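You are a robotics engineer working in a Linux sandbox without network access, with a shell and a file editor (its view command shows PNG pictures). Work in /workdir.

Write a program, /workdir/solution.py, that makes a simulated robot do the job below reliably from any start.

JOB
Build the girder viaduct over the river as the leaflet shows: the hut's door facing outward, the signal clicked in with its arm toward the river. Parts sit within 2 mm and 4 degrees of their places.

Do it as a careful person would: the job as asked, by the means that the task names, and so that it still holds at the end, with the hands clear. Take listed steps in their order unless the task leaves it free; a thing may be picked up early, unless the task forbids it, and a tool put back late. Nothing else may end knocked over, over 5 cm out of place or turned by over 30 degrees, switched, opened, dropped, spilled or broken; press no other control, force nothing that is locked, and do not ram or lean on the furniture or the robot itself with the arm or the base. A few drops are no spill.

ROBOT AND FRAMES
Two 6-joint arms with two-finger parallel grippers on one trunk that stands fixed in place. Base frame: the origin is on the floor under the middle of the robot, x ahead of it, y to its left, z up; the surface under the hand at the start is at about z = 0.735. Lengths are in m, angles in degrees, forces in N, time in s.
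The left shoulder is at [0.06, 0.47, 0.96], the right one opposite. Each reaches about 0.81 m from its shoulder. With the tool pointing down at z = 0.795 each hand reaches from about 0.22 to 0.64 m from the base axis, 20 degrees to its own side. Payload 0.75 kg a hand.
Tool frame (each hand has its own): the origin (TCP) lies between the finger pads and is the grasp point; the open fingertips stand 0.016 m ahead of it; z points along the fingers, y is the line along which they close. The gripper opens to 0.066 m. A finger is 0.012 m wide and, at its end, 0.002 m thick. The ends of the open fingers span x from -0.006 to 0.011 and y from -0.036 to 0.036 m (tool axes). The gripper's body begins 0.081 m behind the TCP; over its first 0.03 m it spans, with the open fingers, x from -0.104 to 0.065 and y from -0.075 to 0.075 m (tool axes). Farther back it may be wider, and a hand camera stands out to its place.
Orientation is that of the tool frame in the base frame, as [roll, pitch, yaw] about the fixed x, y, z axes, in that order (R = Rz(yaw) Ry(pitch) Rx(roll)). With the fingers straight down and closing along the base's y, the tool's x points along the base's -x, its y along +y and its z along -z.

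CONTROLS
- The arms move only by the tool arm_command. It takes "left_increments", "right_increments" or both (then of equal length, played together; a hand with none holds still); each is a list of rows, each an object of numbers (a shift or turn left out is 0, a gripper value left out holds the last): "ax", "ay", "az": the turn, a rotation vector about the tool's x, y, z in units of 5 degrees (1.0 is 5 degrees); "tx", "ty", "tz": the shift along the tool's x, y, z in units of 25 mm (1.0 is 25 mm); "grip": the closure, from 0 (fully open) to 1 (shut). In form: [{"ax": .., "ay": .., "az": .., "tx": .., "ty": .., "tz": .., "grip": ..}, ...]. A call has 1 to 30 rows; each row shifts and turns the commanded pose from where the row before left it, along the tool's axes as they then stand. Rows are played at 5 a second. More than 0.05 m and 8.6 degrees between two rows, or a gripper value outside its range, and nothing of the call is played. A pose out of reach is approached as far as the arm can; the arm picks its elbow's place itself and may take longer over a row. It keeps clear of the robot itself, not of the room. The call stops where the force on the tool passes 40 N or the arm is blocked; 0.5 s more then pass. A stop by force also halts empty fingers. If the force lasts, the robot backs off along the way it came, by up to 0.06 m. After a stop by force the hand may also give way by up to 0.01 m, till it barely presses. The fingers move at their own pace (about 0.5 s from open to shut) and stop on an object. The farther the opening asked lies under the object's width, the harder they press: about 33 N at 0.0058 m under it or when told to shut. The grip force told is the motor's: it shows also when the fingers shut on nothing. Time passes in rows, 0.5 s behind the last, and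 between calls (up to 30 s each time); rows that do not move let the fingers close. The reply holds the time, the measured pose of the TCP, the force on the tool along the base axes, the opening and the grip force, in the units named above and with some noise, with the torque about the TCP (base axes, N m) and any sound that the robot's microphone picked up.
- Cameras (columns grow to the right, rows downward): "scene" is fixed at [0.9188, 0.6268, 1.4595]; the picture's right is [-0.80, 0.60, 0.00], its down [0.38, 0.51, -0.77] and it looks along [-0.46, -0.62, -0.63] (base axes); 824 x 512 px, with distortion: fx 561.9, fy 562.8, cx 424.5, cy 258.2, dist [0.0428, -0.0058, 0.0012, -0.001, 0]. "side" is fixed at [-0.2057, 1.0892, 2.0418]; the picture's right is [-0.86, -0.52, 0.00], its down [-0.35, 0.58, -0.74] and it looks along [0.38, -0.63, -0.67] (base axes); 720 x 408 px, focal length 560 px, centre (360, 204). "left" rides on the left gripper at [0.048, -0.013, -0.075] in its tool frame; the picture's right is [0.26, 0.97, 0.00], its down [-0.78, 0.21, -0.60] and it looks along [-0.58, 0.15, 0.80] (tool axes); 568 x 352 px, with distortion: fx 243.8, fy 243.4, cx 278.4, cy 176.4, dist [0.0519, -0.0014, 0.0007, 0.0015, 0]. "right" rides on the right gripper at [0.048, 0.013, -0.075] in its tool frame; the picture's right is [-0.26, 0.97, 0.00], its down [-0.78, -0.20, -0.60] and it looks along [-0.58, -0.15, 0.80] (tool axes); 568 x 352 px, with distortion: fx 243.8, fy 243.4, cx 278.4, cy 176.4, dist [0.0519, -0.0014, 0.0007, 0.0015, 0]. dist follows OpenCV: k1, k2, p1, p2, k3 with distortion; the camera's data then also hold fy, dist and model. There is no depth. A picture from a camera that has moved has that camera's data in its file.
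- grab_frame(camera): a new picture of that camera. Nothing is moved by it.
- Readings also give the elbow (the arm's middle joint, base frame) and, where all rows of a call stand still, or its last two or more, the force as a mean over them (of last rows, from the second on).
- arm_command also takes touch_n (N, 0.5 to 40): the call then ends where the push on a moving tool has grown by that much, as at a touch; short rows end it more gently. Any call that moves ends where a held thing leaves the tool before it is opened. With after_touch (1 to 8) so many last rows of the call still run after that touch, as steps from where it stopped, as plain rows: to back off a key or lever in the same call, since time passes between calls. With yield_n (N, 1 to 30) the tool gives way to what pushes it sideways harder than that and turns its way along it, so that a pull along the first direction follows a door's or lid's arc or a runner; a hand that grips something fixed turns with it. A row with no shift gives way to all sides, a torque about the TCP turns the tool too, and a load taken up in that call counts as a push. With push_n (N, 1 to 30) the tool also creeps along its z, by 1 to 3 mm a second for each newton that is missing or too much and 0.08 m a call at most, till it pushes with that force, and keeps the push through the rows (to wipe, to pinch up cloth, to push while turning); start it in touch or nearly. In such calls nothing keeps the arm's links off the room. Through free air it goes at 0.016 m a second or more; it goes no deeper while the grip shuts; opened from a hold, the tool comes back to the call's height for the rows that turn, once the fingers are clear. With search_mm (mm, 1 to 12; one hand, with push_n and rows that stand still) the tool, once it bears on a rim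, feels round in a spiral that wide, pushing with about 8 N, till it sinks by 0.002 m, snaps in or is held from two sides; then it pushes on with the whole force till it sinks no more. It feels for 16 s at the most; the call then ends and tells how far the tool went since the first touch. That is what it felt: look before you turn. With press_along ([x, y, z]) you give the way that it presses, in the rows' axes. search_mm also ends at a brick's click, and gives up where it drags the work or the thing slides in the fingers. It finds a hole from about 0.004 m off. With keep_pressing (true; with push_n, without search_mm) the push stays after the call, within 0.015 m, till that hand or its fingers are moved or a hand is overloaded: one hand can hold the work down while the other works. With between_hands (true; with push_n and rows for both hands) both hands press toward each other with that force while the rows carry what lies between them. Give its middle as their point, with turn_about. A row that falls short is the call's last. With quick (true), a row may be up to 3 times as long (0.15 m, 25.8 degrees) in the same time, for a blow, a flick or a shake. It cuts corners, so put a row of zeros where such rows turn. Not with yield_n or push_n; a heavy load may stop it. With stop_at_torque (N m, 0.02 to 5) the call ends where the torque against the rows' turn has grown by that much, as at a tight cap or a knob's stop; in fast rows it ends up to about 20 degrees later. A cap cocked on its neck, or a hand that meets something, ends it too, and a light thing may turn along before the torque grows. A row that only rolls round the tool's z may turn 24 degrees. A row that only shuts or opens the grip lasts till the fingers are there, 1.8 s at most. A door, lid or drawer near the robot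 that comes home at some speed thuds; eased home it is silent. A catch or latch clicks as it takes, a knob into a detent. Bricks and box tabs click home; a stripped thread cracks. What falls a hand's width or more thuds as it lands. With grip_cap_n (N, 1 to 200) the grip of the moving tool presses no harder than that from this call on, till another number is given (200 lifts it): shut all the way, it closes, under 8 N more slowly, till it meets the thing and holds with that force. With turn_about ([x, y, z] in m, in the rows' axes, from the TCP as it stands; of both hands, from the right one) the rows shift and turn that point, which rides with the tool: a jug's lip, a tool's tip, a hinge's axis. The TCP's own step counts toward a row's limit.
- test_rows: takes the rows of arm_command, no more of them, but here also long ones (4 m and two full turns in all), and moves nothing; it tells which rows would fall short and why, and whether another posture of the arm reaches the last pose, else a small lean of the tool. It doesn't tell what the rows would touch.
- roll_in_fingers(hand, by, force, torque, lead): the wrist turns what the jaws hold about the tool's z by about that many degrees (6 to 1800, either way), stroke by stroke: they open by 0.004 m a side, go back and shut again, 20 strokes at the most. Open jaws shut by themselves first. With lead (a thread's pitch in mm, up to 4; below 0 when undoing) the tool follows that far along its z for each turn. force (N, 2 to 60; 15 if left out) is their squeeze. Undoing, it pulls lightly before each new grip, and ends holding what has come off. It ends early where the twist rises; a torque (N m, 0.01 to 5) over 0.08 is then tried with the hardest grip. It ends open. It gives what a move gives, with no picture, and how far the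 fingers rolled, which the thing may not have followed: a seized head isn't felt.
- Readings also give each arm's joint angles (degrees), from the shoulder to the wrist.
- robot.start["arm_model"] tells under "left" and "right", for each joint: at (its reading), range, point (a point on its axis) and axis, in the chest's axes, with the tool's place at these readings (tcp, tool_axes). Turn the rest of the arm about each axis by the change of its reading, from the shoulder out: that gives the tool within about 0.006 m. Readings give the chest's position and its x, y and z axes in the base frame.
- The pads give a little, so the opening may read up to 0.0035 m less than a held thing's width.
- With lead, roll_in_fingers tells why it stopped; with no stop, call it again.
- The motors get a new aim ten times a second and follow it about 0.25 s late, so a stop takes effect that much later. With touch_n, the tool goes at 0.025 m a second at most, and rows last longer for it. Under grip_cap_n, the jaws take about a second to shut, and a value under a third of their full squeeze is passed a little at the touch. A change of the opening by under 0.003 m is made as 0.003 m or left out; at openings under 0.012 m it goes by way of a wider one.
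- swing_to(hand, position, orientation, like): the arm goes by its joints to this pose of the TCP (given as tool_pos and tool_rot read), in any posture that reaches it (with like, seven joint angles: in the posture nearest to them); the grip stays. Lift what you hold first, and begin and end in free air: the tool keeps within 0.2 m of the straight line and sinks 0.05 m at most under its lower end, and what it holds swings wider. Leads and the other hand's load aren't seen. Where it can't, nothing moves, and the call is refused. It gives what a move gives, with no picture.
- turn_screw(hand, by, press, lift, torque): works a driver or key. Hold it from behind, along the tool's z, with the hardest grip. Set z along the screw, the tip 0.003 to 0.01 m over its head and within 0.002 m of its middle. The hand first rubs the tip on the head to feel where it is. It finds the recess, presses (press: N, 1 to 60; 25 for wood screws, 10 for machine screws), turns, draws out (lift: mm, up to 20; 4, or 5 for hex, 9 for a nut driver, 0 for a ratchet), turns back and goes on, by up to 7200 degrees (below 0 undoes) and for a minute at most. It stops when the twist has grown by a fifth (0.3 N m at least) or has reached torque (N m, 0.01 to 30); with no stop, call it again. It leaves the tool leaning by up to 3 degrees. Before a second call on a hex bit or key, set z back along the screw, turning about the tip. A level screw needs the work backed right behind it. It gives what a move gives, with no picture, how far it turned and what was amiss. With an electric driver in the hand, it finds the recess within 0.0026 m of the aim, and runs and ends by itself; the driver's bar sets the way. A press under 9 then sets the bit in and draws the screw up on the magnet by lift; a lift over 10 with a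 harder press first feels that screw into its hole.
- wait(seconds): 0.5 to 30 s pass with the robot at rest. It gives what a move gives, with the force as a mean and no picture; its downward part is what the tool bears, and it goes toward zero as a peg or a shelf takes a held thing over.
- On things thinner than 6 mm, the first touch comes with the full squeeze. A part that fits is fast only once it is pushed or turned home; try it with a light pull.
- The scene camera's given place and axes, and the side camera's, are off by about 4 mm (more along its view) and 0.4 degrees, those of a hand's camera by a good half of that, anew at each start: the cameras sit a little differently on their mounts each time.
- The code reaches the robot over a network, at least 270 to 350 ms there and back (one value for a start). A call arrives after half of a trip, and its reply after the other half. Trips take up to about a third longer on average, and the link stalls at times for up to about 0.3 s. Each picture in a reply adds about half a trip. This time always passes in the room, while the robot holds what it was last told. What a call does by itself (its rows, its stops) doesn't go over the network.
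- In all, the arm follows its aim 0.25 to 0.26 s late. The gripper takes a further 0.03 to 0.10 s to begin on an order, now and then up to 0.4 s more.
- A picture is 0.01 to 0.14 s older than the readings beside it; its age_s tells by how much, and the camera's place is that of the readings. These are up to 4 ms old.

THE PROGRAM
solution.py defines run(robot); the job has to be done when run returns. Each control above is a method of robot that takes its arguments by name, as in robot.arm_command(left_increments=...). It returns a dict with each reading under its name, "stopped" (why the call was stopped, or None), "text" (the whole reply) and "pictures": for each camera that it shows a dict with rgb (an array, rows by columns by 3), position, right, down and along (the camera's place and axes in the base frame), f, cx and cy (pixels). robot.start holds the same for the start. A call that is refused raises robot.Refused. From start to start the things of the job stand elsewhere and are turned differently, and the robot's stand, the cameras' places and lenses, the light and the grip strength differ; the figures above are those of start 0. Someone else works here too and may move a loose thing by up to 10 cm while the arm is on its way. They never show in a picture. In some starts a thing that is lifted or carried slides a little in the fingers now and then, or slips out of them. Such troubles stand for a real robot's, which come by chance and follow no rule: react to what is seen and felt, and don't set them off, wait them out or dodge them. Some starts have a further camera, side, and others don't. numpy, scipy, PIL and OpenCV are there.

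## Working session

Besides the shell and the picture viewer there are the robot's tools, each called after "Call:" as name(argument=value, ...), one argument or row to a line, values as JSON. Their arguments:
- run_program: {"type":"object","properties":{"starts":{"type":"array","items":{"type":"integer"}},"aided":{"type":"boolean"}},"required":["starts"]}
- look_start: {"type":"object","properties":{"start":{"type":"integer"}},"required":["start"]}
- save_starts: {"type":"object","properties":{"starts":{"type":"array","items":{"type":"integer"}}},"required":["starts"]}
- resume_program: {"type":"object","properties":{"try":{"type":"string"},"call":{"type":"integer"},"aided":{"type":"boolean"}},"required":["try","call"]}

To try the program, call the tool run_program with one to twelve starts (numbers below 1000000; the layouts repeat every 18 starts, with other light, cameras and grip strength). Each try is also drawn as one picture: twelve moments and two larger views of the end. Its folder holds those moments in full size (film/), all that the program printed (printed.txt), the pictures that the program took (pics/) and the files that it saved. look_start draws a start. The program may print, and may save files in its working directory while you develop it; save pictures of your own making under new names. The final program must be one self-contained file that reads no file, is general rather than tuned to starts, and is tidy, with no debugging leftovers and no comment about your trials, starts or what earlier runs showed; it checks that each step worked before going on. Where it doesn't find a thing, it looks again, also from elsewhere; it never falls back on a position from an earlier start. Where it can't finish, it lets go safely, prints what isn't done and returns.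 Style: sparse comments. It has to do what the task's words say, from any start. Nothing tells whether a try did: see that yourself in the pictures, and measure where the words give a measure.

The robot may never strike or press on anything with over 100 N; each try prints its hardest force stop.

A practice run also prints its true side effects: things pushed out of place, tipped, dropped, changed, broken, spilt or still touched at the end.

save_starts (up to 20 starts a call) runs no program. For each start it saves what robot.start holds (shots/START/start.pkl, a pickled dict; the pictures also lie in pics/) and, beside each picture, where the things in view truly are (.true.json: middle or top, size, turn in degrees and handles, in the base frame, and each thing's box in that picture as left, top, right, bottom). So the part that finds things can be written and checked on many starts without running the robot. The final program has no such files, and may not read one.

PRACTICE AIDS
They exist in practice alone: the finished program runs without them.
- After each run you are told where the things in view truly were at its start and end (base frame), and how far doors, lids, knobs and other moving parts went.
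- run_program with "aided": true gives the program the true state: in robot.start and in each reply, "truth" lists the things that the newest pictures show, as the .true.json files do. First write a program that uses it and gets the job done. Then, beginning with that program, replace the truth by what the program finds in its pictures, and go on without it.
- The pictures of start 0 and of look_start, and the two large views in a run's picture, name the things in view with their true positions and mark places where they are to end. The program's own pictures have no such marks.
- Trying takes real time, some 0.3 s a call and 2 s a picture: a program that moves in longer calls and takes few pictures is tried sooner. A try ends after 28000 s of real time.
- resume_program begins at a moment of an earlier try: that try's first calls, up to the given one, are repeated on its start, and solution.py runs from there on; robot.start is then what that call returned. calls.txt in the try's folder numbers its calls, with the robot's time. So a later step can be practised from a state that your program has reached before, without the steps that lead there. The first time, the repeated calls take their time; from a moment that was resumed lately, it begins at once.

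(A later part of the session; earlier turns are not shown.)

```bash
cd /workdir; cat src/e_view.py src/f_arm.py
```

```text
# ---------------------------------------------------------------- pictures and edges

BINS = 8
CHANNELS = np.array([[0.3, 0.5, 0.2], [0.9, -0.9, 0.0], [-0.3, -0.3, 0.6]], np.float32)


def given_pose(picture):
    return frame(squared(np.c_[picture["right"], picture["down"], picture["along"]]),
                 np.array(picture["position"]) * 1000)


class View:
    """An undistorted picture with the pose of its camera."""

    def __init__(self, picture, pose=None):
        rgb = np.asarray(picture["rgb"])
        self.pose = given_pose(picture) if pose is None else pose
        self.f = picture["f"]
        self.centre = np.array([picture["cx"], picture["cy"]]) - 0.5
        self.size = np.array(rgb.shape[1::-1])
        given = np.array([[self.f, 0, self.centre[0]], [0, picture.get("fy", self.f), self.centre[1]], [0, 0, 1]])
        ideal = given.copy()
        ideal[1, 1] = self.f
        u, v = cv2.initUndistortRectifyMap(given, np.array(picture.get("dist", np.zeros(5)), float), None, ideal,
                                           tuple(map(int, self.size)), cv2.CV_32FC1)
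        self.rgb = cv2.remap(rgb.astype(np.float32), u, v, cv2.INTER_CUBIC, borderMode=cv2.BORDER_REPLICATE)
        self.valid = (u > 3) & (u < self.size[0] - 4) & (v > 4) & (v < self.size[1] - 4)
        self.grain = np.median(np.linalg.norm((self.rgb[::4, 2::2] - self.rgb[::4, :-2:2]) @ CHANNELS.T, axis=2))
        self.distances, self.maps = None, {}

    def rays(self, pixels):
        return np.c_[(pixels - self.centre) / self.f, np.ones(len(pixels))]

    def project(self, points):
        local = (points - self.pose[:3, 3]) @ self.pose[:3, :3]
        depth = local[..., 2]
        return local[..., :2] / np.maximum(depth, 1e-3)[..., None] * self.f + self.centre, depth

    def index(self, pixels):
        """Rows and columns of these pixels, kept within the picture."""
        return (np.clip(pixels[..., 1] + 0.5, 0, self.size[1] - 1).astype(int),
                np.clip(pixels[..., 0] + 0.5, 0, self.size[0] - 1).astype(int))

    def shows(self, pixels):
        return self.valid[self.index(pixels)]

    def colours(self, pixels):
        flat = pixels.reshape(len(pixels), -1, 2).astype(np.float32)
        return cv2.remap(self.rgb, flat, None, cv2.INTER_LINEAR,
                         borderMode=cv2.BORDER_REPLICATE).reshape(pixels.shape[:-1] + (3,))

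    def edge_map(self, width):
        """For each direction, how near each pixel is to an edge, less what clutter gives by chance."""
        if self.distances is None:
            smooth = cv2.GaussianBlur(self.rgb, (0, 0), 0.7) @ CHANNELS.T
            gain = 110 / (cv2.GaussianBlur(smooth[..., 0], (0, 0), 2) + 25)[..., None]
            gx, gy = (cv2.Sobel(smooth, cv2.CV_32F, *d) * gain for d in ((1, 0), (0, 1)))
            angle = 0.5 * np.arctan2(2 * (gx * gy).sum(2), (gx * gx - gy * gy).sum(2))
            size = np.sqrt((gx * gx + gy * gy).sum(2))
            edge = cv2.Canny((size * np.cos(angle)).astype(np.int16), (size * np.sin(angle)).astype(np.int16),
                             20, 42, L2gradient=True) > 0
            edge &= self.valid
            turn = angle / np.pi * BINS
            self.distances = np.array([8 * cv2.distanceTransform(
                (~(edge & (np.abs((turn - k + BINS / 2) % BINS - BINS / 2) < 0.95))).astype(np.uint8), cv2.DIST_L2, 3)
                for k in range(BINS)]).clip(0, 255).astype(np.uint8)
        if width not in self.maps:
            near = np.float32(100 * np.exp(-0.5 * (np.arange(256) / 8 / width) ** 2))[self.distances]
            span = int(6 * width + 9)
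            self.maps[width] = np.array([np.rint(m - 0.7 * cv2.blur(m, (span, span))) for m in near], np.int8) * self.valid
        return self.maps[width]


class Edges:
    """The points on a posed model's edges that a view should show."""

    def __init__(self, stage, model, T, gap=3.5):
        view = self.view = stage.view
        X = apply(T, model.points)
        pixel, depth = view.project(X)
        tangent = view.project(X + 0.05 * model.along @ T[:3, :3].T)[0] - pixel
        scale = np.linalg.norm(tangent, axis=1) / 0.05 + 1e-6
        stride = np.ceil(gap / (scale * model.step)).astype(int)
        k = np.nonzero((depth > 20) & view.shows(pixel) & (model.rank % stride == stride // 2)
                       & (model.to_end * scale > 1.2))[0]
        normal = unit(tangent[k] @ [[0, 1], [-1, 0]])
        taps = pixel[k] + np.array([0, -0.9, 0.9, -2.4, 2.4])[:, None, None] * normal
        hit, solid, side = stage.cast(taps.reshape(-1, 2))
        hit, tones = hit.reshape(5, -1), stage.tones(solid, side).reshape(5, -1, 3)
        known = solid.reshape(5, -1) >= 0
        clear = (hit[0] > depth[k] - 0.4) & (hit[1:].min(0) > depth[k] * 0.955 - 2)
        clean = (np.abs(tones[1] - tones[3]).max(1) < 0.03) & (np.abs(tones[2] - tones[4]).max(1) < 0.03)
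        face = np.where(solid >= 0, solid * 6 + side, -1).reshape(5, -1)
        crease = (face[1] != face[2])
        ok = clear & crease
        k = self.index = k[ok]
        self.points, self.pixel, self.normal, self.depth = X[k], pixel[k], normal[ok], depth[k]
        self.line = model.line[k]
        self.step = (tones[2] - tones[1])[ok]
        self.known = (known[1] & known[2])[ok]
        self.clean = clean[ok]
        self.contrast = np.where(self.known, np.clip(np.linalg.norm(self.step * (1, 2, 2), axis=1) / 0.3, 0.3, 1), 0.7)
        self.bin = np.round(np.arctan2(self.normal[:, 1], self.normal[:, 0]) / np.pi * BINS).astype(int) % BINS
        slope = np.c_[self.normal, -(self.normal * (self.pixel - view.centre)).sum(1) / view.f]
        pull = slope * (view.f / self.depth)[:, None] @ view.pose[:3, :3].T
        self.jacobian = np.c_[pull, np.cross(self.points - T[:3, 3], pull)]

    def __len__(self):
        return len(self.index)

    def measure(self, reach):
        """Finds up to three likely edges across each point: their offsets in pixels, and their credit."""
        self.found, self.credit = np.zeros((2, len(self), 3))
        if not len(self):
            return self
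        s = np.arange(-reach - 2, reach + 2.1, 0.5)
        across = self.pixel[:, None] + s[:, None] * self.normal[:, None]
        tangent = self.normal[:, None] @ [[0, 1], [-1, 0]]
        profile = sum(self.view.colours(across + a * tangent) for a in (-1.2, 0, 1.2)) / 3
        slope = (profile[:, 3:-1] + 0.7 * profile[:, 4:] - profile[:, 1:-3] - 0.7 * profile[:, :-4]) @ CHANNELS.T
        size = np.linalg.norm(slope, axis=2)
        before, at, after = size[:, 1:-3], size[:, 2:-2], size[:, 3:-1]
        where = s[4:-4] + 0.25 * (before - after) / np.minimum(before + after - 2 * at, -1e-6)
        tone = tone_of(profile)
        step = tone[:, 7:-1] - tone[:, 1:-7]
        strength = (at / np.hypot(0.05 * (profile[:, 4:-4].mean(2) + 25), 2.2 * self.view.grain)) ** 3
        wanted = 0.8 * self.step[:, None]
        slack = np.array([0.25, 0.06, 0.07]) + 0.45 * np.abs(wanted) + 0.1 * np.abs(step[..., :1])
        agree = np.where(self.known[:, None], np.exp(-0.3 * (((step - wanted) / slack) ** 2).sum(2)), 0.6)
        credit = (at >= before) * (at > after) * strength / (1 + strength) * (0.08 + 0.92 * agree)
        credit *= self.view.shows(across[:, 4:-4])
        best = np.argsort(-credit, 1)[:, :3]
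        self.credit = np.take_along_axis(credit, best, 1)
        self.found = np.take_along_axis(where, best, 1) * (self.credit > 0)
        return self

    def match(self, shift, width):
        """Weight and mean offset of the found edges, given how far each point is thought to have moved."""
        odds = self.credit * np.exp(-0.5 * ((self.found - shift[:, None]) / width) ** 2)
        total = odds.sum(1)
        return total / (total + 0.15), (odds * self.found).sum(1) / (total + 1e-12)

    def information(self, shift, width):
        """Weights for a least-squares fit; the points of one edge share their errors."""
        weight, target = self.match(shift, width)
        count = np.bincount(self.line, weight, 1)[self.line]
        shared = 0.12 ** 2 + (0.08 * self.view.f / self.depth) ** 2 + np.where(self.clean, 0, 0.3 ** 2)
        return weight / (0.3 * width ** 2 + 0.05 + 0.5 * count * shared), target

    def support(self, shift=None, width=0.8):
        """The share of the expected edges that is there."""
        weight = self.match(np.zeros(len(self)) if shift is None else shift, width)[0]
        return weight @ self.contrast / (self.contrast.sum() + 2)


def sweep(groups, origin, cov, rng, count=700):
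    """Random search for the nudge about origin that best lays edge points on the pictures' edges."""
    root = np.linalg.cholesky(cov + 1e-12 * np.eye(6))
    sets, wander = [], []
    for e in groups:
        if len(e):
            k = rng.permutation(len(e))[:max(8, int(330 * len(e) / sum(map(len, groups))))]
            arm = e.points[k] - origin
            moved = e.points[k] + 0.01 * (root.T[:, None, :3] + np.cross(root.T[:, None, 3:], arm))
            slope = ((e.view.project(moved)[0] - e.pixel[k]) / 0.01).reshape(6, -1).astype(np.float32)
            sets.append((e, k, slope))
            wander.append(slope)
    wander = np.concatenate(wander, 1)
    metric = 2 * wander @ wander.T / wander.shape[1]
    mass = sum(e.contrast[k].sum() for e, k, _ in sets)
    tries = rng.standard_normal((3 * count, 6)) * 1.2
    tries[0] = 0
    widths = [w for w in (6, 6, 3, 3) if np.trace(metric) > 1.5 * w * w] + [1.5, 1.5, 1.5]
    for n, width in enumerate(widths):
        score = -0.002 * (tries ** 2).sum(1)
        for e, k, slope in sets:
            rows, cols = e.view.index(e.pixel[k].astype(np.float32) + (tries.astype(np.float32) @ slope).reshape(len(tries), -1, 2))
            score += e.view.edge_map(width)[e.bin[k], rows, cols] @ e.contrast[k] / (100 * mass)
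        order = np.argsort(-score)[:250]
        peaks = [order[0]]
        for i in order:
            d = tries[peaks] - tries[i]
            if len(peaks) < 14 and np.einsum("ni,ij,nj->n", d, metric, d).min() > (0.9 * width) ** 2:
                peaks.append(i)
        if n == len(widths) - 1:
            return tries[peaks] @ root.T, score[peaks]
        jitter = np.linalg.cholesky(np.linalg.inv(1.5 * np.eye(6) + metric / (0.55 * width) ** 2))
        parents = np.array(peaks)[(rng.random(count) ** 2 * len(peaks)).astype(int)]
        tries = np.r_[tries[peaks], tries[parents] + rng.standard_normal((count, 6)) @ jitter.T * rng.uniform(0.3, 1.2, (count, 1))]


# ---------------------------------------------------------------- arms

ELBOW, FORE, REACH = np.array([60.0, 0.0, 300.0]), 300.0, 199.7  # shoulder to elbow, to wrist, to the TCP
UPPER = np.linalg.norm(ELBOW)
KINK = np.arctan2(ELBOW[0], ELBOW[2])
LOWEST = np.array([-100, -60, 14, -150, 15, -171]) * DEG  # clear of the stops and of the singular postures
HIGHEST = np.array([100, 68.5, 152, 150, 122, 171]) * DEG
OPEN = 66.0
PINCH = np.array([3.4, 0, 15.0])  # where the fingers bear on a part, in the tool's frame
STICTION = np.array([0.15, 0.7, 0.3, 0.3, 0.3, 0.3]) * DEG  # how far a joint trails its command
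SAG = np.array([0, -0.35, 0, 0, 0, 0]) * DEG


def chain(q):
    """Frames of the upper arm, the forearm, the wrist and the tool, seen from the shoulder."""
    upper = rot(2, q[..., 0]) @ rot(1, q[..., 1])
    fore = upper @ rot(1, q[..., 2] - np.pi / 2)
    wrist = fore @ rot(0, q[..., 3])
    tool = wrist @ rot(1, q[..., 4]) @ rot(0, q[..., 5]) @ rot(1, np.pi / 2)
    elbow = upper @ ELBOW
    centre = elbow + FORE * fore[..., 0]
    return (frame(upper @ rot(1, KINK - np.pi / 2)), frame(fore, elbow), frame(wrist, centre),
            frame(tool, centre + REACH * tool[..., 2]))


def forward(q):
    return chain(q)[3]


def inverse(T):
    """Joint angles for tool poses seen from the shoulder; beyond its reach the elbow comes out straight."""
    w = T[..., :3, 3] - REACH * T[..., :3, 2]
    d = np.clip(np.linalg.norm(w, axis=-1), 20, UPPER + FORE - 1e-6)
    waist = np.arctan2(w[..., 1], w[..., 0])
    lean = np.arctan2(np.hypot(w[..., 0], w[..., 1]), w[..., 2])
    shoulder = lean - np.arccos((UPPER ** 2 + d * d - FORE ** 2) / (2 * UPPER * d)) - KINK
    elbow = np.pi + KINK - np.arccos((UPPER ** 2 + FORE ** 2 - d * d) / (2 * UPPER * FORE))
    M = np.swapaxes(rot(2, waist) @ rot(1, shoulder + elbow - np.pi / 2), -1, -2) @ T[..., :3, :3] @ rot(1, -np.pi / 2)
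    return np.stack([waist, shoulder, elbow, np.arctan2(M[..., 1, 0], -M[..., 2, 0]),
                     np.arccos(np.clip(M[..., 0, 0], -1, 1)), np.arctan2(M[..., 0, 1], M[..., 0, 2])], -1)


def leeway(q):
    """How far the joints are from the ends of their useful ranges; the elbow counts from 12 degrees short of straight."""
    low = np.maximum(LOWEST, [-9, -9, KINK + 12 * DEG, -9, -9, -9])
    return np.minimum(q - low, HIGHEST - q).min(-1)


class Rigid:
    """An estimated pose: in the base frame, or in the tool frame of the arm that carries it."""

    def __init__(self, local=None, arm=None):
        self.local, self.arm, self.slot = local, arm, None

    @property
    def pose(self):
        return self.arm.pose() @ self.local if self.arm else self.local


class Arm:
    """What an arm's motors read, what they were told, and how the true arm differs from that."""

    def __init__(self, hand, start):
        self.hand = hand
        self.shoulder = 1000 * (np.array(start["chest position"]) + start["arm_model"][hand]["point"][1])
        self.base = Rigid(frame(None, self.shoulder))
        self.bias, self.slack = np.zeros((2, 6))
        self.slot = self.held = self.gripped = None
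        self.free = True  # not pressed off its aim by a touch
        self.read(start)
        self.aim = self.arrival = self.joints  # arrival: as the last move ended, before the joints crept on
        self.drag = np.zeros(6)  # the friction that each joint has taken up, from -1 to 1
        self.mount = inv(shifted(forward(self.joints), self.shoulder)) @ given_pose(start["pictures"][hand])
        self.camera = Rigid(self.mount, self)

    def read(self, reply):
        if self.hand in reply.get("pictures", ()) and self.slot:
            told = given_pose(reply["pictures"][self.hand]) @ inv(self.mount)
            self.joints = inverse(shifted(told, -self.shoulder))
        if self.hand + "_tool_rot" not in reply:
            return
        R = Rotation.from_euler("xyz", reply[self.hand + "_tool_rot"], degrees=True).as_matrix()
        self.joints = inverse(frame(R, 1000 * np.array(reply[self.hand + "_tool_pos"]) - self.shoulder))
        self.width = 1000 * reply[self.hand + "_width"]
        self.force = np.array(reply[self.hand + "_contact_force"])

    def frames(self, q=None):
        return [self.base.local @ T for T in chain((self.joints if q is None else q) + self.bias + self.slack)]

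    def pose(self, q=None):
        return self.frames(q)[3]

    def solve(self, T):
        return inverse(inv(self.base.local) @ T) - self.bias - self.slack

    def jacobian(self):
        upper, fore, wrist, tool = self.frames()
        axes = np.array([self.base.local[:3, 2], upper[:3, 1], fore[:3, 1], fore[:3, 0], wrist[:3, 1], tool[:3, 2]])
        pivots = np.array([T[:3, 3] for T in (upper, upper, fore, wrist, wrist, wrist)])
        return np.r_[np.cross(axes, tool[:3, 3] - pivots).T, axes.T]

    def solids(self, own_view=False):
        upper, fore, _, tool = self.frames()
        posed = [(FINGERS[s], tool @ frame(None, (0, s * self.width / 2, 0))) for s in SIDES]
        return posed if own_view else posed + [(PALMS[self.hand], tool), (FOREARM, fore), (UPPER_ARM, upper)]
```

```bash
cd /workdir; cat src/g_world.py src/h_space.py
```

```text
# ---------------------------------------------------------------- the world, as a Kalman filter

SLACK = np.array([0.03, 0.03, 0.04, 0.06, 0.06, 0.1]) * DEG
SEEN = 0.42  # share of its edges that a thing must show to count as seen
ENOUGH = 9  # edge points needed to tell either way


class Body(Rigid):
    def __init__(self, kind, local=None, arm=None, model=None):
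        super().__init__(local, arm)
        self.kind, self.model = kind, model or MODELS[kind]
        self.step = None  # of the leaflet, once it is built in
        self.last = None  # where it was when it went missing
        self.failures, self.misses = [], 0
        self.support = None  # in the last picture, if that could tell


class World:
    """Estimates the arms' errors, the cameras' places and the things' poses together."""

    def __init__(self, start):
        self.rng = np.random.default_rng(0)
        self.P = np.zeros((0, 0))
        self.rigids = []
        self.arms = {hand: Arm(hand, start) for hand in HANDS}
        self.cameras, self.jaws = {}, {}
        for hand, arm in self.arms.items():
            arm.slot = self.extend(np.diag(np.r_[np.array([1, 1, 1, 3, 3, 4.5]) * DEG, SLACK] ** 2))
            self.add(arm.base, spread((8, 8, 3), (0.4, 0.4, 0.1)))
            self.cameras[hand] = self.add(arm.camera, self.mounting(arm.camera, 2, 0.25))
            self.jaws[hand] = [self.add(Body("finger", T, arm, FINGERS[s]), spread(0.25, 0.5))
                               for s in SIDES for T in [frame(None, (0, s * arm.width / 2, 0))]]
        for name in set(start["pictures"]) - set(HANDS):
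            camera = Rigid(given_pose(start["pictures"][name]))
            self.cameras[name] = self.add(camera, self.mounting(camera, 4, 0.45))
        self.river, self.board = (self.add(Body(kind), np.zeros((6, 6))) for kind in ("river scene", "board"))
        self.parts = [self.add(Body(kind), np.zeros((6, 6))) for kind, count in KIT.items() for _ in range(count)]

    @staticmethod
    def mounting(camera, mm, deg):
        turn = twice(camera.local[:3, :3])
        return turn @ spread((mm, mm, 2 * mm), deg) @ turn.T

    def extend(self, cov):
        n = len(self.P)
        self.P = np.pad(self.P, (0, len(cov)))
        self.P[n:, n:] = cov
        return slice(n, len(self.P))

    def add(self, rigid, cov):
        rigid.slot = self.extend(cov)
        self.rigids.append(rigid)
        return rigid

    def bodies(self):
        return [b for b in [self.river, self.board] + self.parts if b.local is not None]

    def still_life(self, without=()):
        posed = [(b.model, b.pose) for b in self.bodies() if not b.arm and b not in without]
        return posed + ([] if self.board.local is None else [(MODELS["leaflet"], self.board.pose)])

    def moving(self, camera):
        posed = [(b.model, b.pose) for b in self.parts if b.arm]
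        return posed + [solid for hand, arm in self.arms.items() for solid in arm.solids(hand == camera)]

    def tool_motion(self, arm):
        A = np.zeros((6, len(self.P)))
        A[:, arm.slot] = np.tile(arm.jacobian(), 2)
        A[:, arm.base.slot] = carry(arm.pose()[:3, 3] - arm.base.local[:3, 3])
        return A

    def motion(self, rigid):
        """The nudge of this pose for each change of the state."""
        A, turn = np.zeros((6, len(self.P))), np.eye(6)
        if rigid.arm:
            tool = rigid.arm.pose()
            A, turn = carry(rigid.pose[:3, 3] - tool[:3, 3]) @ self.tool_motion(rigid.arm), twice(tool[:3, :3])
        A[:, rigid.slot] = turn
        return A

    def relative(self, rigid, other):
        return self.motion(rigid) - carry(rigid.pose[:3, 3] - other.pose[:3, 3]) @ self.motion(other)

    def doubt(self, body, other=None):
        """How far this body's ends may be from where they are thought to be, against the river or another thing."""
        A = self.relative(body, other or self.river)
        variance = np.diag(A @ self.P @ A.T)
        return np.sqrt(variance[:3].sum() + variance[3:].sum() * min(body.model.radius, 60) ** 2 / 2)

    def shift(self, dx):
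        for arm in self.arms.values():
            arm.bias, arm.slack = np.array([arm.bias, arm.slack]) + dx[arm.slot].reshape(2, 6)
        for rigid in self.rigids:
            if rigid.local is not None:
                rigid.local = nudged(rigid.local, dx[rigid.slot])

    def redefine(self, rigid, A, cov):
        """Makes this pose's error A times the state's, plus fresh noise."""
        F = np.eye(len(self.P))
        F[rigid.slot] = A
        self.P = F @ self.P @ F.T
        self.P[rigid.slot, rigid.slot] += cov

    def put(self, body, pose, cov, beside=None):
        body.local, body.arm = pose, None
        A = carry(pose[:3, 3] - beside.pose[:3, 3]) @ self.motion(beside) if beside else 0
        self.redefine(body, A, cov)

    def loosen(self, body, mm, deg):
        """Allows for a slide and a turn of about this much; a held part turns most easily about the pinch."""
        if body.arm:
            C = carry(body.local[:3, 3] - PINCH)
            self.P[body.slot, body.slot] += C @ spread((mm, mm / 4, mm), (deg / 4, deg, deg / 4)) @ C.T
        else:
            self.P[body.slot, body.slot] += spread((mm, mm, mm / 2), (deg / 2, deg / 2, deg))

    def lose(self, body):
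        body.last, body.step, body.misses = body.pose[:3, 3], None, 0
        if body.arm:
            body.arm.held = None
        body.local = body.arm = None

    def attach(self, body, arm, grasp):
        """Notes that the fingers have centred and squared this part."""
        local = inv(arm.pose()) @ body.pose
        if body.arm:
            body.arm.held = None
        pinch = apply(local @ grasp, PINCH[None])[0]
        turn = np.cross(local[:3, :3] @ grasp[:3, 1], (0, 1, 0))
        C = carry(local[:3, 3] - pinch)
        body.local, body.arm = nudged(local, C @ np.r_[0, -pinch[1], 0, turn]), arm
        arm.held, arm.gripped = body, arm.width
        self.redefine(body, 0, C @ spread((1, 0.5, 1), (1.5, 2, 1)) @ C.T)

    def detach(self, body):
        A = self.motion(body)
        body.local, body.arm.held = body.pose, None
        body.arm = None
        self.redefine(body, A, 0)

    def read(self, reply):
        """Takes in the motors' readings; what is loose in a joint changes as that joint moves."""
        for arm in self.arms.values():
            before = arm.joints
            arm.read(reply)
            kept = np.exp(-np.abs(arm.joints - before) / (25 * DEG))
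            k = np.arange(arm.slot.start + 6, arm.slot.stop)
            self.P[k] *= kept[:, None]
            self.P[:, k] *= kept
            self.P[k, k] += SLACK ** 2 * (1 - kept ** 2)
            arm.slack = arm.slack * kept

    def sight(self, view, camera, bodies):
        eye = self.cameras[camera]
        view.pose = eye.pose
        stage = Stage(view, self.still_life() + self.moving(camera))
        seen = [(b, Edges(stage, b.model, b.pose)) for b in bodies]
        return [(b, edges, self.relative(b, eye)) for b, edges in seen if len(edges) > 2]

    def fit(self, sightings, total, widths):
        """The change of state that fits these edges, when the state has already been changed by total."""
        dx, H = np.zeros(len(self.P)), 0
        for width in widths:
            H, g = np.zeros_like(self.P), np.zeros(len(self.P))
            for _, edges, A in sightings:
                weight, target = edges.information(edges.jacobian @ (A @ dx), width)
                own = edges.jacobian.T @ (edges.jacobian * weight[:, None])
                blunt = np.linalg.inv(np.eye(6) + own @ spread(0.04, 0.03))
                H += A.T @ (blunt @ own @ A)
                g += A.T @ (blunt @ (edges.jacobian.T @ (weight * target)))
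            dx = np.linalg.solve(np.eye(len(H)) + self.P @ H, self.P @ g - total)
        return dx, H

    def track(self, view, camera, bodies, least=SEEN):
        """Fits these bodies to a picture; tells the share of their edges found, or None if too few are in view."""
        sightings = self.sight(view, camera, bodies)
        if sum(edges.contrast.sum() for _, edges, _ in sightings) < ENOUGH:
            return None
        body, edges, A = max(sightings, key=lambda s: len(s[1]))
        cov = A @ self.P @ A.T + spread(0.01, 0.01)
        wander = np.sqrt(np.mean(np.concatenate([((e.jacobian @ (B @ self.P @ B.T)) * e.jacobian).sum(1)
                                                 for _, e, B in sightings])))
        starts = [np.zeros(6)]
        if wander > 1.1:
            starts = sweep([s[1] for s in sightings], body.pose[:3, 3], cov, self.rng)[0][:3]
        results = []
        for d in starts:
            total = self.P @ A.T @ np.linalg.solve(cov, d)
            self.shift(total)
            for reach, widths in ((4, (1.8, 1.4, 1.1)), (2.5, (1, 0.8, 0.7)))[int(wander < 0.5):]:
                seen = [(b, e.measure(reach), B) for b, e, B in self.sight(view, camera, bodies)]
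                dx, H = self.fit(seen, total, widths)
                self.shift(dx)
                total = total + dx
            shares = np.array([(e.support(e.jacobian @ (B @ dx)), e.contrast.sum()) for _, e, B in seen]).reshape(-1, 2)
            share = shares[:, 0] @ shares[:, 1] / (shares[:, 1].sum() + 1e-9)
            strain = (A @ total) @ np.linalg.solve(cov, A @ total)
            results.append((share - 0.002 * strain, share, total, H, seen, shares))
            self.shift(-total)
        _, share, total, H, seen, shares = max(results, key=lambda r: r[0])
        for (b, _, _), (own, mass) in zip(seen, shares):
            b.support = own if mass >= ENOUGH else None
        if share >= least:
            self.shift(total)
            self.P = np.linalg.solve(np.eye(len(H)) + self.P @ H, self.P)
            self.P = (self.P + self.P.T) / 2
        view.pose = self.cameras[camera].pose
        return share

    def observe(self, view, camera):
        """Takes in a picture: first the things that are well known, then the others one by one."""
        bodies = self.bodies()
        for b in bodies:
            b.support = None
            if b is not self.river:
                self.loosen(b, 0.02, 0.02)
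        firm = [b for b in bodies if not b.arm and self.doubt(b) < 1]
        share = self.track(view, camera, firm)
        for b in bodies:
            if b not in firm:
                self.track(view, camera, [b])
        return share

    def rethink(self, view, body, mm, deg):
        """Keeps a bigger move of this body if the picture clearly fits that better."""
        P, support = self.P.copy(), body.support
        self.loosen(body, mm, deg)
        least = max((support or 0) + 0.05, 0.5)
        if (self.track(view, view.camera, [body], least) or 0) < least:
            self.P, body.support = P, support
        else:  #dev
            LOG("   rethought", body.kind, support, body.support)  #dev


# ---------------------------------------------------------------- free space

CELL, CORNER, CELLS = 1.5, np.array([0.0, -900.0]), (732, 1200)
MARGINS = np.array([1.5, 3, 6, 12, 24, 48])
HEADROOM = np.array([0.8, 2, 5, 10, 20, 40])


def studs(solids, spacing):
    """Points on the faces of these solids, about so far apart."""
    points = []
    for v in solids:
        sizes = [np.linalg.norm(v[EDGES[k:k + 4, 0]] - v[EDGES[k:k + 4, 1]], axis=1).max() for k in (0, 4, 8)]
        t = np.array(list(itertools.product(*(np.linspace(0, 1, int(size / spacing) + 2) for size in sizes))))
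        t = t[(t % 1 == 0).any(1)]
        points.append(np.where(CORNERS, t[:, None], 1 - t[:, None]).prod(2) @ v)
    points = np.concatenate(points)
    return points[np.unique(np.round(points / (0.4 * spacing)), axis=0, return_index=True)[1]]


def depth_in(solids, points):
    """How deep each point lies in these solids; outside, at most minus its distance."""
    normals, offsets = planes_of(solids)
    flat = points.reshape(-1, 3)
    depth = np.full(len(flat), -1e9)
    for n, d in zip(normals, offsets):
        depth = np.maximum(depth, (d - flat @ n.T).min(1))
    return depth.reshape(points.shape[:-1])


FINGER_STUDS = {s: (studs(FINGERS[s].solids[:1], 5), studs(FINGERS[s].solids[1:], 11)) for s in SIDES}
PALM_STUDS = {hand: studs(PALMS[hand].solids, 17) for hand in HANDS}
PART_STUDS = {kind: studs(MODELS[kind].solids, 8) for kind in KIT}


def probe(hand, width, load=None):
    """Points of a gripper and of its load in the tool's frame, and the number of the margin that each needs."""
    groups = [(points + (0, s * width / 2, 0), level) for s in SIDES for level, points in enumerate(FINGER_STUDS[s])]
    groups.append((PALM_STUDS[hand], 2))
    if load is not None:
        groups.append((apply(load[1], PART_STUDS[load[0]]), 0))
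    return np.concatenate([g[0] for g in groups]), np.concatenate([np.full(len(g[0]), g[1]) for g in groups])


def stamp(height, model, T):
    normals = model.normals @ T[:3, :3].T
    for corners, n, d in zip(apply(T, model.solids), normals, model.offsets + normals @ T[:3, 3]):
        low = np.clip((corners.min(0)[:2] - CORNER) / CELL - 1, 0, CELLS).astype(int)
        high = np.clip((corners.max(0)[:2] - CORNER) / CELL + 2, 0, CELLS).astype(int)
        x, y = (CORNER[k] + CELL * (np.arange(low[k], high[k]) + 0.5) for k in (0, 1))
        up = np.where(np.abs(n[:, 2]) < 1e-3, 1e-3, n[:, 2])
        d = d + 0.5 * (1 - np.abs(up))
        z = ((d[:, None] - n[:, :1] * x)[:, :, None] - (n[:, 1:2] * y)[:, None]) / up[:, None, None]
        top = np.minimum(z[up > 0].min(0), corners[:, 2].max())
        patch = height[low[0]:high[0], low[1]:high[1]]
        np.maximum(patch, np.where(top >= z[up < 0].max(0), top, 0), out=patch)


class Terrain:
    """The height of all that is on the table, widened by each of the margins."""

    def __init__(self, ground, posed):
        height = ground.copy()
        for model, T in posed:
            stamp(height, model, T)
        self.bare, layers = height, []
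        for grow in np.diff(np.r_[0, MARGINS]) / CELL:
            shape = (cv2.MORPH_ELLIPSE, (int(2 * grow) + 1,) * 2) if grow < 5 else (cv2.MORPH_RECT, (int(1.8 * grow) | 1,) * 2)
            layers.append(cv2.dilate(layers[-1] if layers else height, cv2.getStructuringElement(*shape)))
        self.layers = np.array(layers)

    @staticmethod
    def cells(points):
        return tuple(np.clip((points[..., k] - CORNER[k]) / CELL, 0, CELLS[k] - 1).astype(int) for k in (0, 1))

    def room(self, poses, points, levels):
        """How far these points could sink at each pose before one of them comes within its margin of something."""
        levels = np.minimum(levels, len(MARGINS) - 1)
        points = apply(np.float32(poses), np.float32(points))
        return (points[..., 2] - HEADROOM[levels] - self.layers[(levels, *self.cells(points))]).min(-1)
```

```bash
cd /workdir; cat src/i_rig.py src/k_plan.py
```

```text
# ---------------------------------------------------------------- moving and looking

ROW = ("tx", "ty", "tz", "ax", "ay", "az")
PARKED = np.array([0, -25, 100, 0, 80, 0]) * DEG


class Trouble(Exception):
    """A step could not be done as planned."""


def eased(count):
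    return (1 - np.cos(np.pi * np.arange(1, count + 1) / count)) / 2


def pace(a, b):
    """Rows needed between two postures at a moderate speed."""
    T = forward(a + (b - a) * np.linspace(0, 1, 5)[:, None])
    length = np.linalg.norm(np.diff(T[:, :3, 3], axis=0), axis=1).max()
    angle = np.linalg.norm(logm(np.swapaxes(T[:-1, :3, :3], 1, 2) @ T[1:, :3, :3]), axis=1).max()
    return int(max(4 * length / 18, 4 * angle / (4 * DEG), np.abs(b - a).max() / (6 * DEG))) + 2


def joined(postures):
    return np.concatenate([a + (b - a) * eased(pace(a, b))[:, None] for a, b in zip(postures, postures[1:])])


class Rig:
    """Drives the arms and takes the pictures, keeping the world's estimate up to date."""

    def __init__(self, robot):
        self.robot, self.world = robot, World(robot.start)
        self.arms = self.world.arms
        self.sighted = False
        self.clutter = np.full(CELLS, TABLE, np.float32)
        self.clutter[:int(170 / CELL)] = 850  # the robot's own stand
        for arm in self.arms.values():
            stamp(self.clutter, COLUMN, frame(None, arm.shoulder))

    def other(self, arm):
        return self.arms[HANDS[arm.hand == "left"]]

    def terrain(self, without=(), extra=()):
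        return Terrain(self.clutter, self.world.still_life(without) + list(extra))

    def read(self, reply):
        self.world.read(reply)
        for arm in self.arms.values():
            if arm.held and arm.width < arm.gripped / 2:
                kind = arm.held.kind
                self.world.lose(arm.held)
                raise Trouble("the %s slipped out of the %s hand" % (kind, arm.hand))

    def command(self, arm, aims, grip=None, **options):
        """Plays these joint aims, one to a row; only a call with options is meant to end early."""
        for first in range(0, len(aims), 30):
            poses = forward(np.r_[[arm.aim], aims[first:first + 30]])
            rows = [dict(zip(ROW, np.r_[D[:3, 3] / 25, logm(D[:3, :3]) / (5 * DEG)].tolist()))
                    for D in inv(poses[:-1]) @ poses[1:]]
            if grip is not None:
                rows[0]["grip"] = float(np.clip(1 - grip / OPEN, 0, 1))
            try:
                reply = self.robot.arm_command(**{arm.hand + "_increments": rows}, **options)
            except self.robot.Refused as refusal:
                raise Trouble("the %s arm refuses: %s" % (arm.hand, refusal))
            why = reply["stopped"] or ("out of reach" if "out of reach" in reply["text"] else None)
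            LOG("STOP", arm.hand, reply["text"]) if why or options or "ound" in reply["text"] else None  #dev
            try:
                self.read(reply)
            finally:
                arm.aim, arm.arrival = aims[first:first + 30][-1], arm.joints
                if why:
                    arm.aim, arm.drag = arm.joints, -SAG / STICTION
            if why and not options:
                raise Trouble("the %s arm stopped: %s" % (arm.hand, why))
        return reply

    def aims_for(self, arm, postures):
        """Aims that lead through these postures, making up for the friction of each joint that turns back."""
        if arm.free:
            arm.aim = arm.arrival + SAG + STICTION * arm.drag
        aims, arm.free = [], True
        for step, q in zip(np.diff(np.r_[[arm.joints], postures], axis=0), postures):
            arm.drag = np.clip(arm.drag + np.clip(step / (0.03 * DEG), -1, 1), -1, 1)
            aims.append(q + SAG + STICTION * arm.drag)
        return np.array(aims)

    def follow(self, arm, postures, grip=None):
        self.command(arm, self.aims_for(arm, postures), grip)

    def blocked(self, arm, postures, terrain, shape, extra):
        """For each posture, whether the arm comes nearer to something than the margins, raised by extra, allow."""
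        _, fore, _, tool = arm.frames(postures)
        extra = np.broadcast_to(extra, len(postures))[:, None]
        bad = terrain.room(tool, shape[0], shape[1] + extra) < 0
        axis = np.linspace(0, FORE, 6)[:, None] * (1, 0, 0)
        bad |= terrain.room(fore, axis, np.full(6, 5)) < 0
        if arm.held:  # keep it over the table, in case it should fall
            bad |= (apply(inv(self.world.board.pose), tool[:, :3, 3])[:, 1] < -205) & (extra[:, 0] > 2)
        other = self.other(arm)
        theirs = other.solids() + ([(other.held.model, other.held.pose)] if other.held else [])
        theirs = np.concatenate([apply(T, model.solids) for model, T in theirs])
        mine = np.concatenate([apply(tool, shape[0][::5]), apply(fore, axis)], 1)
        near = ((mine > theirs.min((0, 1)) - 70) & (mine < theirs.max((0, 1)) + 70)).all(2)
        slack = np.full(near.shape, -1e9)
        slack[near] = depth_in(theirs, mine[near])
        slack[:, -6:] += 35
        return bad | (slack.max(1) > -3 - 9 * extra[:, 0])

    def route(self, arm, goal, terrain, width):
        """The postures of a short way to the goal that keeps well clear of things, and more closely near its ends."""
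        shape = probe(arm.hand, width, arm.held and (arm.held.kind, arm.held.local))
        ends = arm.pose(np.array([arm.joints, goal]))

        def clear(a, b, most):
            q = a + (b - a) * np.linspace(0, 1, 3 * pace(a, b))[:, None]
            away = np.linalg.norm(arm.pose(q)[:, None, :3, 3] - ends[:, :3, 3], axis=2).min(1)
            extra = np.minimum(np.searchsorted((14, 30, 55), away), most)
            return not self.blocked(arm, q[away > 5], terrain, shape, extra[away > 5]).any()

        def exits(q, T, most):
            inward = unit((arm.base.local[:3, 3] - T[:3, 3]) * (1, 1, 0))
            moves = [h * UP + d * inward - b * T[:3, 2] for h in (0, 25, 55, 100, 160, 240)
                     for d, b in ((0, 0), (0, 45), (70, 0), (160, 0))][1:]
            postures = np.clip(arm.solve(np.array([shifted(T, m) for m in moves])), LOWEST, HIGHEST)
            return [q] + [p for p in postures if clear(q, p, most)]

        for most in (3, 2, 1, 0):
            if clear(arm.joints, goal, most):
                return [arm.joints, goal]
            pairs = list(itertools.product(exits(arm.joints, ends[0], most), exits(goal, ends[1], most)))
            ways = np.array([(arm.joints, a, b, goal) for a, b in pairs])
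            lengths = np.linalg.norm(np.diff(arm.pose(ways)[..., :3, 3], axis=1), axis=2).sum(1)
            for way in ways[np.argsort(lengths)]:
                if clear(way[1], way[2], most):
                    return [q for k, q in enumerate(way) if k == 0 or (q != way[k - 1]).any()]
        raise Trouble("no free way for the %s arm" % arm.hand)

    def travel(self, arm, goal, terrain=None, grip=None):
        way = self.route(arm, goal, terrain or self.terrain(), arm.width if grip is None else grip)
        self.follow(arm, joined(way), grip)

    def park(self, arm):
        if np.abs(arm.joints - PARKED).max() > 8 * DEG:
            self.travel(arm, PARKED)

    def picture(self, camera):
        reply = self.robot.grab_frame(camera=camera)
        self.read(reply)
        return View(reply["pictures"][camera])

    def look(self, camera):
        view = self.picture(camera)
        view.camera, view.share = camera, self.world.observe(view, camera)
        view.arms = self.world.moving(camera)
        view.joints = self.arms[camera].joints if camera in HANDS else None
        return view

    def restate(self, view):
        """Brings an older picture's pose up to what is now known of its camera and arm."""
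        camera, old = self.world.cameras[view.camera], view.pose
        view.pose = camera.arm.pose(view.joints) @ camera.local if camera.arm else camera.pose
        if camera.arm:
            view.arms = [(model, view.pose @ inv(old) @ T) for model, T in view.arms]

    def viewpoints(self, arm, focus, distance, elevations, terrain, extra=3):
        """Free postures in which the hand's camera has the focus in the half of its picture that the fingers leave clear."""
        turn, dip, spin = np.array(list(itertools.product(range(0, 360, 20), elevations, range(0, 360, 30)))).T * DEG
        R = rot(2, turn) @ rot(1, np.pi / 2 + dip) @ rot(2, spin)
        q = arm.solve(frame(R @ rot(0, -15 * DEG), focus - distance * R[:, :, 2]) @ inv(arm.camera.local))
        q = q[(leeway(q) > 4 * DEG) & (np.abs(q[:, 3]) < 100 * DEG)]
        return q[~self.blocked(arm, q, terrain, probe(arm.hand, arm.width), extra)] if len(q) else q

    def sightlines(self, arm, postures, points):
        """For each posture and point: pixels to the millimetre, zero if out of sight, and the direction of the look."""
        cameras = arm.pose(postures) @ arm.camera.local
        local = apply(inv(cameras), points)
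        x, y = np.moveaxis(local[..., :2] / np.maximum(local[..., 2:], 1), -1, 0)
        shown = (np.abs(x) < 1) & (np.abs(y) < 0.62) & ((y < -0.08) | (np.abs(x) > 0.62))
        lines = points - cameras[:, None, :3, 3]
        return shown * 244 / np.linalg.norm(lines, axis=2), unit(lines)


# ---------------------------------------------------------------- planning

RUN_UP = 36.0
GAPS = (7.0, 4.0)  # between an open finger and the part
PASS = 9.0  # the cost of a change of hands
GRASPS = {}


def backed(T, distance):
    return shifted(T, -distance * T[..., :3, 2])


def leaned(T, pivots, angle):
    """These tool poses, tipped sideways about these points."""
    R = expm(unit(np.cross(UP, T[:, :3, 1])) * angle)
    return frame(R, pivots - (R @ pivots[..., None])[..., 0]) @ T


def gripper_solids(hand, width):
    return np.concatenate([FINGERS[s].solids + (0, s * width / 2, 0) for s in SIDES] + [PALMS[hand].solids])


def overlap(kind, G, opening):
    """How deep a gripper in these poses on a part reaches into it."""
    bulk = MODELS[kind].solids[np.ptp(MODELS[kind].solids, axis=1).min(1) > 1.4]
    tips = np.concatenate([FINGER_STUDS[s][0][::2] + (0, s * opening / 2, 0) for s in SIDES])
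    marks = PART_STUDS[kind][::1 + len(PART_STUDS[kind]) // 130]
    return np.maximum(depth_in(bulk, apply(G, tips)).max(1), depth_in(gripper_solids("left", opening), apply(inv(G), marks)).max(1))


def grasps(kind):
    """Poses of the tool on a part that hold it and can be backed out of, with their widths and costs."""
    if kind not in GRASPS:
        centre, found = FILLING[kind].mean(0), []
        for axis, width, points in HOLDS[kind]:
            angle, k = np.array(list(itertools.product(range(0, 360, 10), range(len(points))))).T
            R = np.roll(np.eye(3), axis - 1, 0) @ rot(1, angle * DEG)
            R, pinch = np.r_[R, R @ rot(2, np.pi)], np.array(points, float)[np.tile(k, 2)]
            G = frame(R, pinch - R @ PINCH)
            for back, opening, depth in ((0, width, 1.3), (12, width + 8, -1), (24, width + 8, -1)):
                free = overlap(kind, backed(G, back), opening) < depth
                G, pinch = G[free], pinch[free]
            lever = np.linalg.norm((pinch - centre) * (1, 1, 0.3), axis=1)
            found.append((G, np.full(len(G), width), (lever / 22) ** 2 + (width > 50) + 2 * (width < 6)))
        GRASPS[kind] = [np.concatenate(column) for column in zip(*found)]
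    return GRASPS[kind]


def strain(arm, T):
    """The cost of taking these tool poses, by how near the joints come to their limits."""
    q = arm.solve(T)
    room = leeway(q) / DEG
    return np.where(room > 0, 3 * np.maximum(1 - room / 18, 0) ** 2 + 2 * np.maximum(5 - room, 0) + (q[..., 3] / 1.5) ** 2, np.inf)


def access(arm, T, widths, terrain):
    """The cost of reaching into these tool poses and of lifting from them, and the gap that the open fingers can have."""
    cost = np.max([strain(arm, U) for U in (T, backed(T, RUN_UP), shifted(T, RUN_UP * UP))], 0)
    gap = np.full(len(T), GAPS[0])
    for width in np.unique(widths):
        k = np.nonzero(np.isfinite(cost) & (widths == width))[0]

        def free(k, spare, extra):
            points, levels = probe(arm.hand, width + 2 * spare)
            ok = np.ones(len(k), bool)
            for back, more in ((0, 0), (0.4 * RUN_UP, 0), (RUN_UP, 1)):
                ok[ok] = terrain.room(backed(T[k[ok]], back), points, levels + np.where(levels, extra, 0) + more) > 0
            return ok

        tight = k[~free(k, GAPS[0], 0)]
        gap[tight] = GAPS[1]
        cost[tight] += np.where(free(tight, GAPS[1], 0), 4, np.inf)
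        k = np.setdiff1d(k, tight)
        for extra, price in ((1, 2), (2, 0.7)):
            ok = free(k, GAPS[0], extra)
            cost[k[~ok]] += price
            k = k[ok]
    return cost, gap


class Reach:
    """For each grasp the best way in which an arm can bring it to a part at this pose, leaning sideways if it has to."""

    def __init__(self, arm, kind, pose, poses, widths, terrain, picking):
        straight = pose @ poses
        self.cost, self.gaps = access(arm, straight, widths, terrain)
        pivots = apply(straight, PINCH[None])[:, 0] if picking else np.tile(pose[:3, 3], (len(poses), 1))
        self.tools = straight.copy()
        leans = (6, 12, 19, 26) if picking else (4, 8, 12, 16) if "girder" in kind else (3, 6)
        for lean in np.outer(leans, SIDES).ravel():
            price = abs(lean) * (0.4 if picking or "girder" in kind else 1)
            k = np.nonzero(self.cost > price + 2)[0]
            if not len(k):
                break
            T = leaned(straight[k], pivots[k], lean * DEG)
            cost, gaps = access(arm, T, widths[k], terrain)
            for i in np.nonzero(cost + price < self.cost[k])[0]:
                fingers = inv(pose) @ np.array([backed(T[i], back) for back in (0, 12)])
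                if not picking or overlap(kind, fingers, min(widths[k[i]] + 2 * gaps[i], OPEN)).max() < -2:
                    self.cost[k[i]], self.gaps[k[i]], self.tools[k[i]] = cost[i] + price, gaps[i], T[i]


class Plan:
    """The cheapest way to take a part from where it is to one of some goals, passing it from hand to hand as often as needed."""

    def __init__(self, rig, body, goals, terrain, passes=3):
        self.rig, self.body, self.terrain, self.air = rig, body, terrain, None
        self.poses, self.widths, self.costs = grasps(body.kind)
        if body.arm:
            self.poses, self.widths = np.r_[self.poses, [inv(body.local)]], np.r_[self.widths, body.arm.gripped]
            self.costs = np.r_[self.costs, 0]
        self.picks, self.ends, layer = {}, {}, {}
        for arm in rig.arms.values():
            if body.arm:
                cost = np.r_[np.full(len(self.costs) - 1, np.inf), 0 if arm is body.arm else np.inf]
            else:
                self.picks[arm] = Reach(arm, body.kind, body.pose, self.poses, self.widths, terrain, True)
                cost = self.picks[arm].cost + 0.3 * self.costs + self.grudge(arm, "take")
            layer[arm] = cost, [[(arm, k, None)] for k in range(len(cost))]
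        self.cost, self.legs = np.inf, []
        for count in range(passes + 1):
            for arm, (so_far, legs) in layer.items():
                k = np.nonzero(so_far < self.cost)[0]
                for goal in goals if len(k) else ():
                    end = Reach(arm, body.kind, goal, self.poses[k], self.widths[k], terrain, False)
                    total = so_far[k] + end.cost + (self.costs + self.grudge(arm, "set"))[k]
                    i = total.argmin()
                    if total[i] < self.cost:
                        self.cost, self.legs, self.gap = total[i], legs[k[i]], end.gaps[i]
                        self.goal, self.end = goal, end.tools[i] @ inv(self.poses[k[i]])
            if self.cost < PASS * (count + 1) + 3 or count == passes:
                break
            layer = {rig.other(arm): self.passed(arm, *state) for arm, state in layer.items()}

    def grudge(self, arm, deed):
        """A cost for grasps like those with which this deed has failed before."""
        failed = [G for a, d, G in self.body.failures if a is arm and d == deed]
        return sum((7 * (np.abs((self.poses - G)[:, :3] * (1, 1, 1, 0.03)).max((1, 2)) < 0.25) for G in failed), 0 * self.costs)

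    def meetings(self):
        """Poses of the part between the two shoulders, over the mat, at which it could change hands."""
        front = self.rig.world.board.pose[0, 3] - 150
        places = [(x, y, MAT + z) for x, y, z in ((front, 0, 100), (front, -90, 120), (front, 90, 120), (front - 20, 0, 170))]
        R = Rotation.random(1200, random_state=1).as_matrix()
        air = frame(R, np.tile(places, (300, 1)) - R @ self.body.model.middle)
        return air[self.terrain.room(air, PART_STUDS[self.body.kind], np.array(4)) > 0]

    def aloft(self, arm, k):
        """For each meeting and each of these grasps, the cost of holding the part there."""
        cost = np.zeros((len(self.air), len(k)), np.float32)
        bulk = PALMS[arm.hand].solids.reshape(-1, 3)
        for n in np.array_split(np.arange(len(self.air)), 1 + len(k) // 40):
            T = self.air[n, None] @ self.poses[k]
            own = np.maximum(strain(arm, T), strain(arm, backed(T, RUN_UP))) + 0.01 * (self.air[n, None, 2, 3] - MAT)
            ok = np.isfinite(own)
            own[ok] += np.where(self.terrain.room(backed(T[ok], 15), bulk, np.array(4)) > 0, 0, np.inf)
            cost[n] = own
        return cost

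    def passed(self, giver, so_far, legs):
        """The cost of each grasp of the other hand after one more pass, and the legs that lead to it."""
        taker = self.rig.other(giver)
        best, ways = np.full(len(so_far), np.inf), [None] * len(so_far)
        sources = []
        for k in np.argsort(so_far)[:min(600, np.isfinite(so_far).sum())]:
            apart = np.abs((self.poses[sources] - self.poses[k])[:, :3] * (1, 1, 1, 0.03)).max((1, 2), initial=0)
            if len(sources) < 70 and (apart > 0.25).all():
                sources.append(k)
        if not sources:
            return best, ways
        takes = np.arange(len(grasps(self.body.kind)[0]))
        if self.air is None:
            self.air = self.meetings()
            self.holding = {arm: self.aloft(arm, np.arange(len(self.poses))) for arm in (giver, taker)}
        fee = PASS + 0.3 * self.costs[takes] + self.grudge(taker, "pass")[takes]
        for k in sources:
            both = self.holding[taker][:, takes] + self.holding[giver][:, k, None]
            total = so_far[k] + fee + both.min(0, initial=np.inf)
            n = np.nonzero((total < best[takes]) & (self.poses[takes, :3, 2] @ self.poses[k, :3, 2] < 0.4))[0]
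            apart = self.apart(giver, k, n)
            total[n] += np.where(apart > 5, 0.3 * np.maximum(14 - apart, 0), np.inf)
            for i in n[total[n] < best[n]]:
                best[i], ways[i] = total[i], legs[k] + [(taker, i, self.air[both[:, i].argmin()])]
        return best, ways

    def apart(self, giver, k, takes):
        """The least distance between the grippers when a part goes from one of these grasps to the others."""
        least = np.full(len(takes), 99.0)
        for width in np.unique(self.widths[takes]):
            for giving, taking in ((0, 2 * GAPS[0]), (2 * GAPS[0], 0)):
                n = np.nonzero((self.widths[takes] == width) & (least > 5))[0]
                points = apply(inv(self.poses[k]) @ self.poses[takes[n]], probe(self.rig.other(giver).hand, width + taking)[0][::4])
                solids = gripper_solids(giver.hand, self.widths[k] + giving)
                near = ((points > solids.min((0, 1)) - 15) & (points < solids.max((0, 1)) + 15)).all(2)
                distance = np.full(near.shape, 99.0)
                distance[near] = -depth_in(solids, points[near])
                least[n] = np.minimum(least[n], distance.min(1))
        return least
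```

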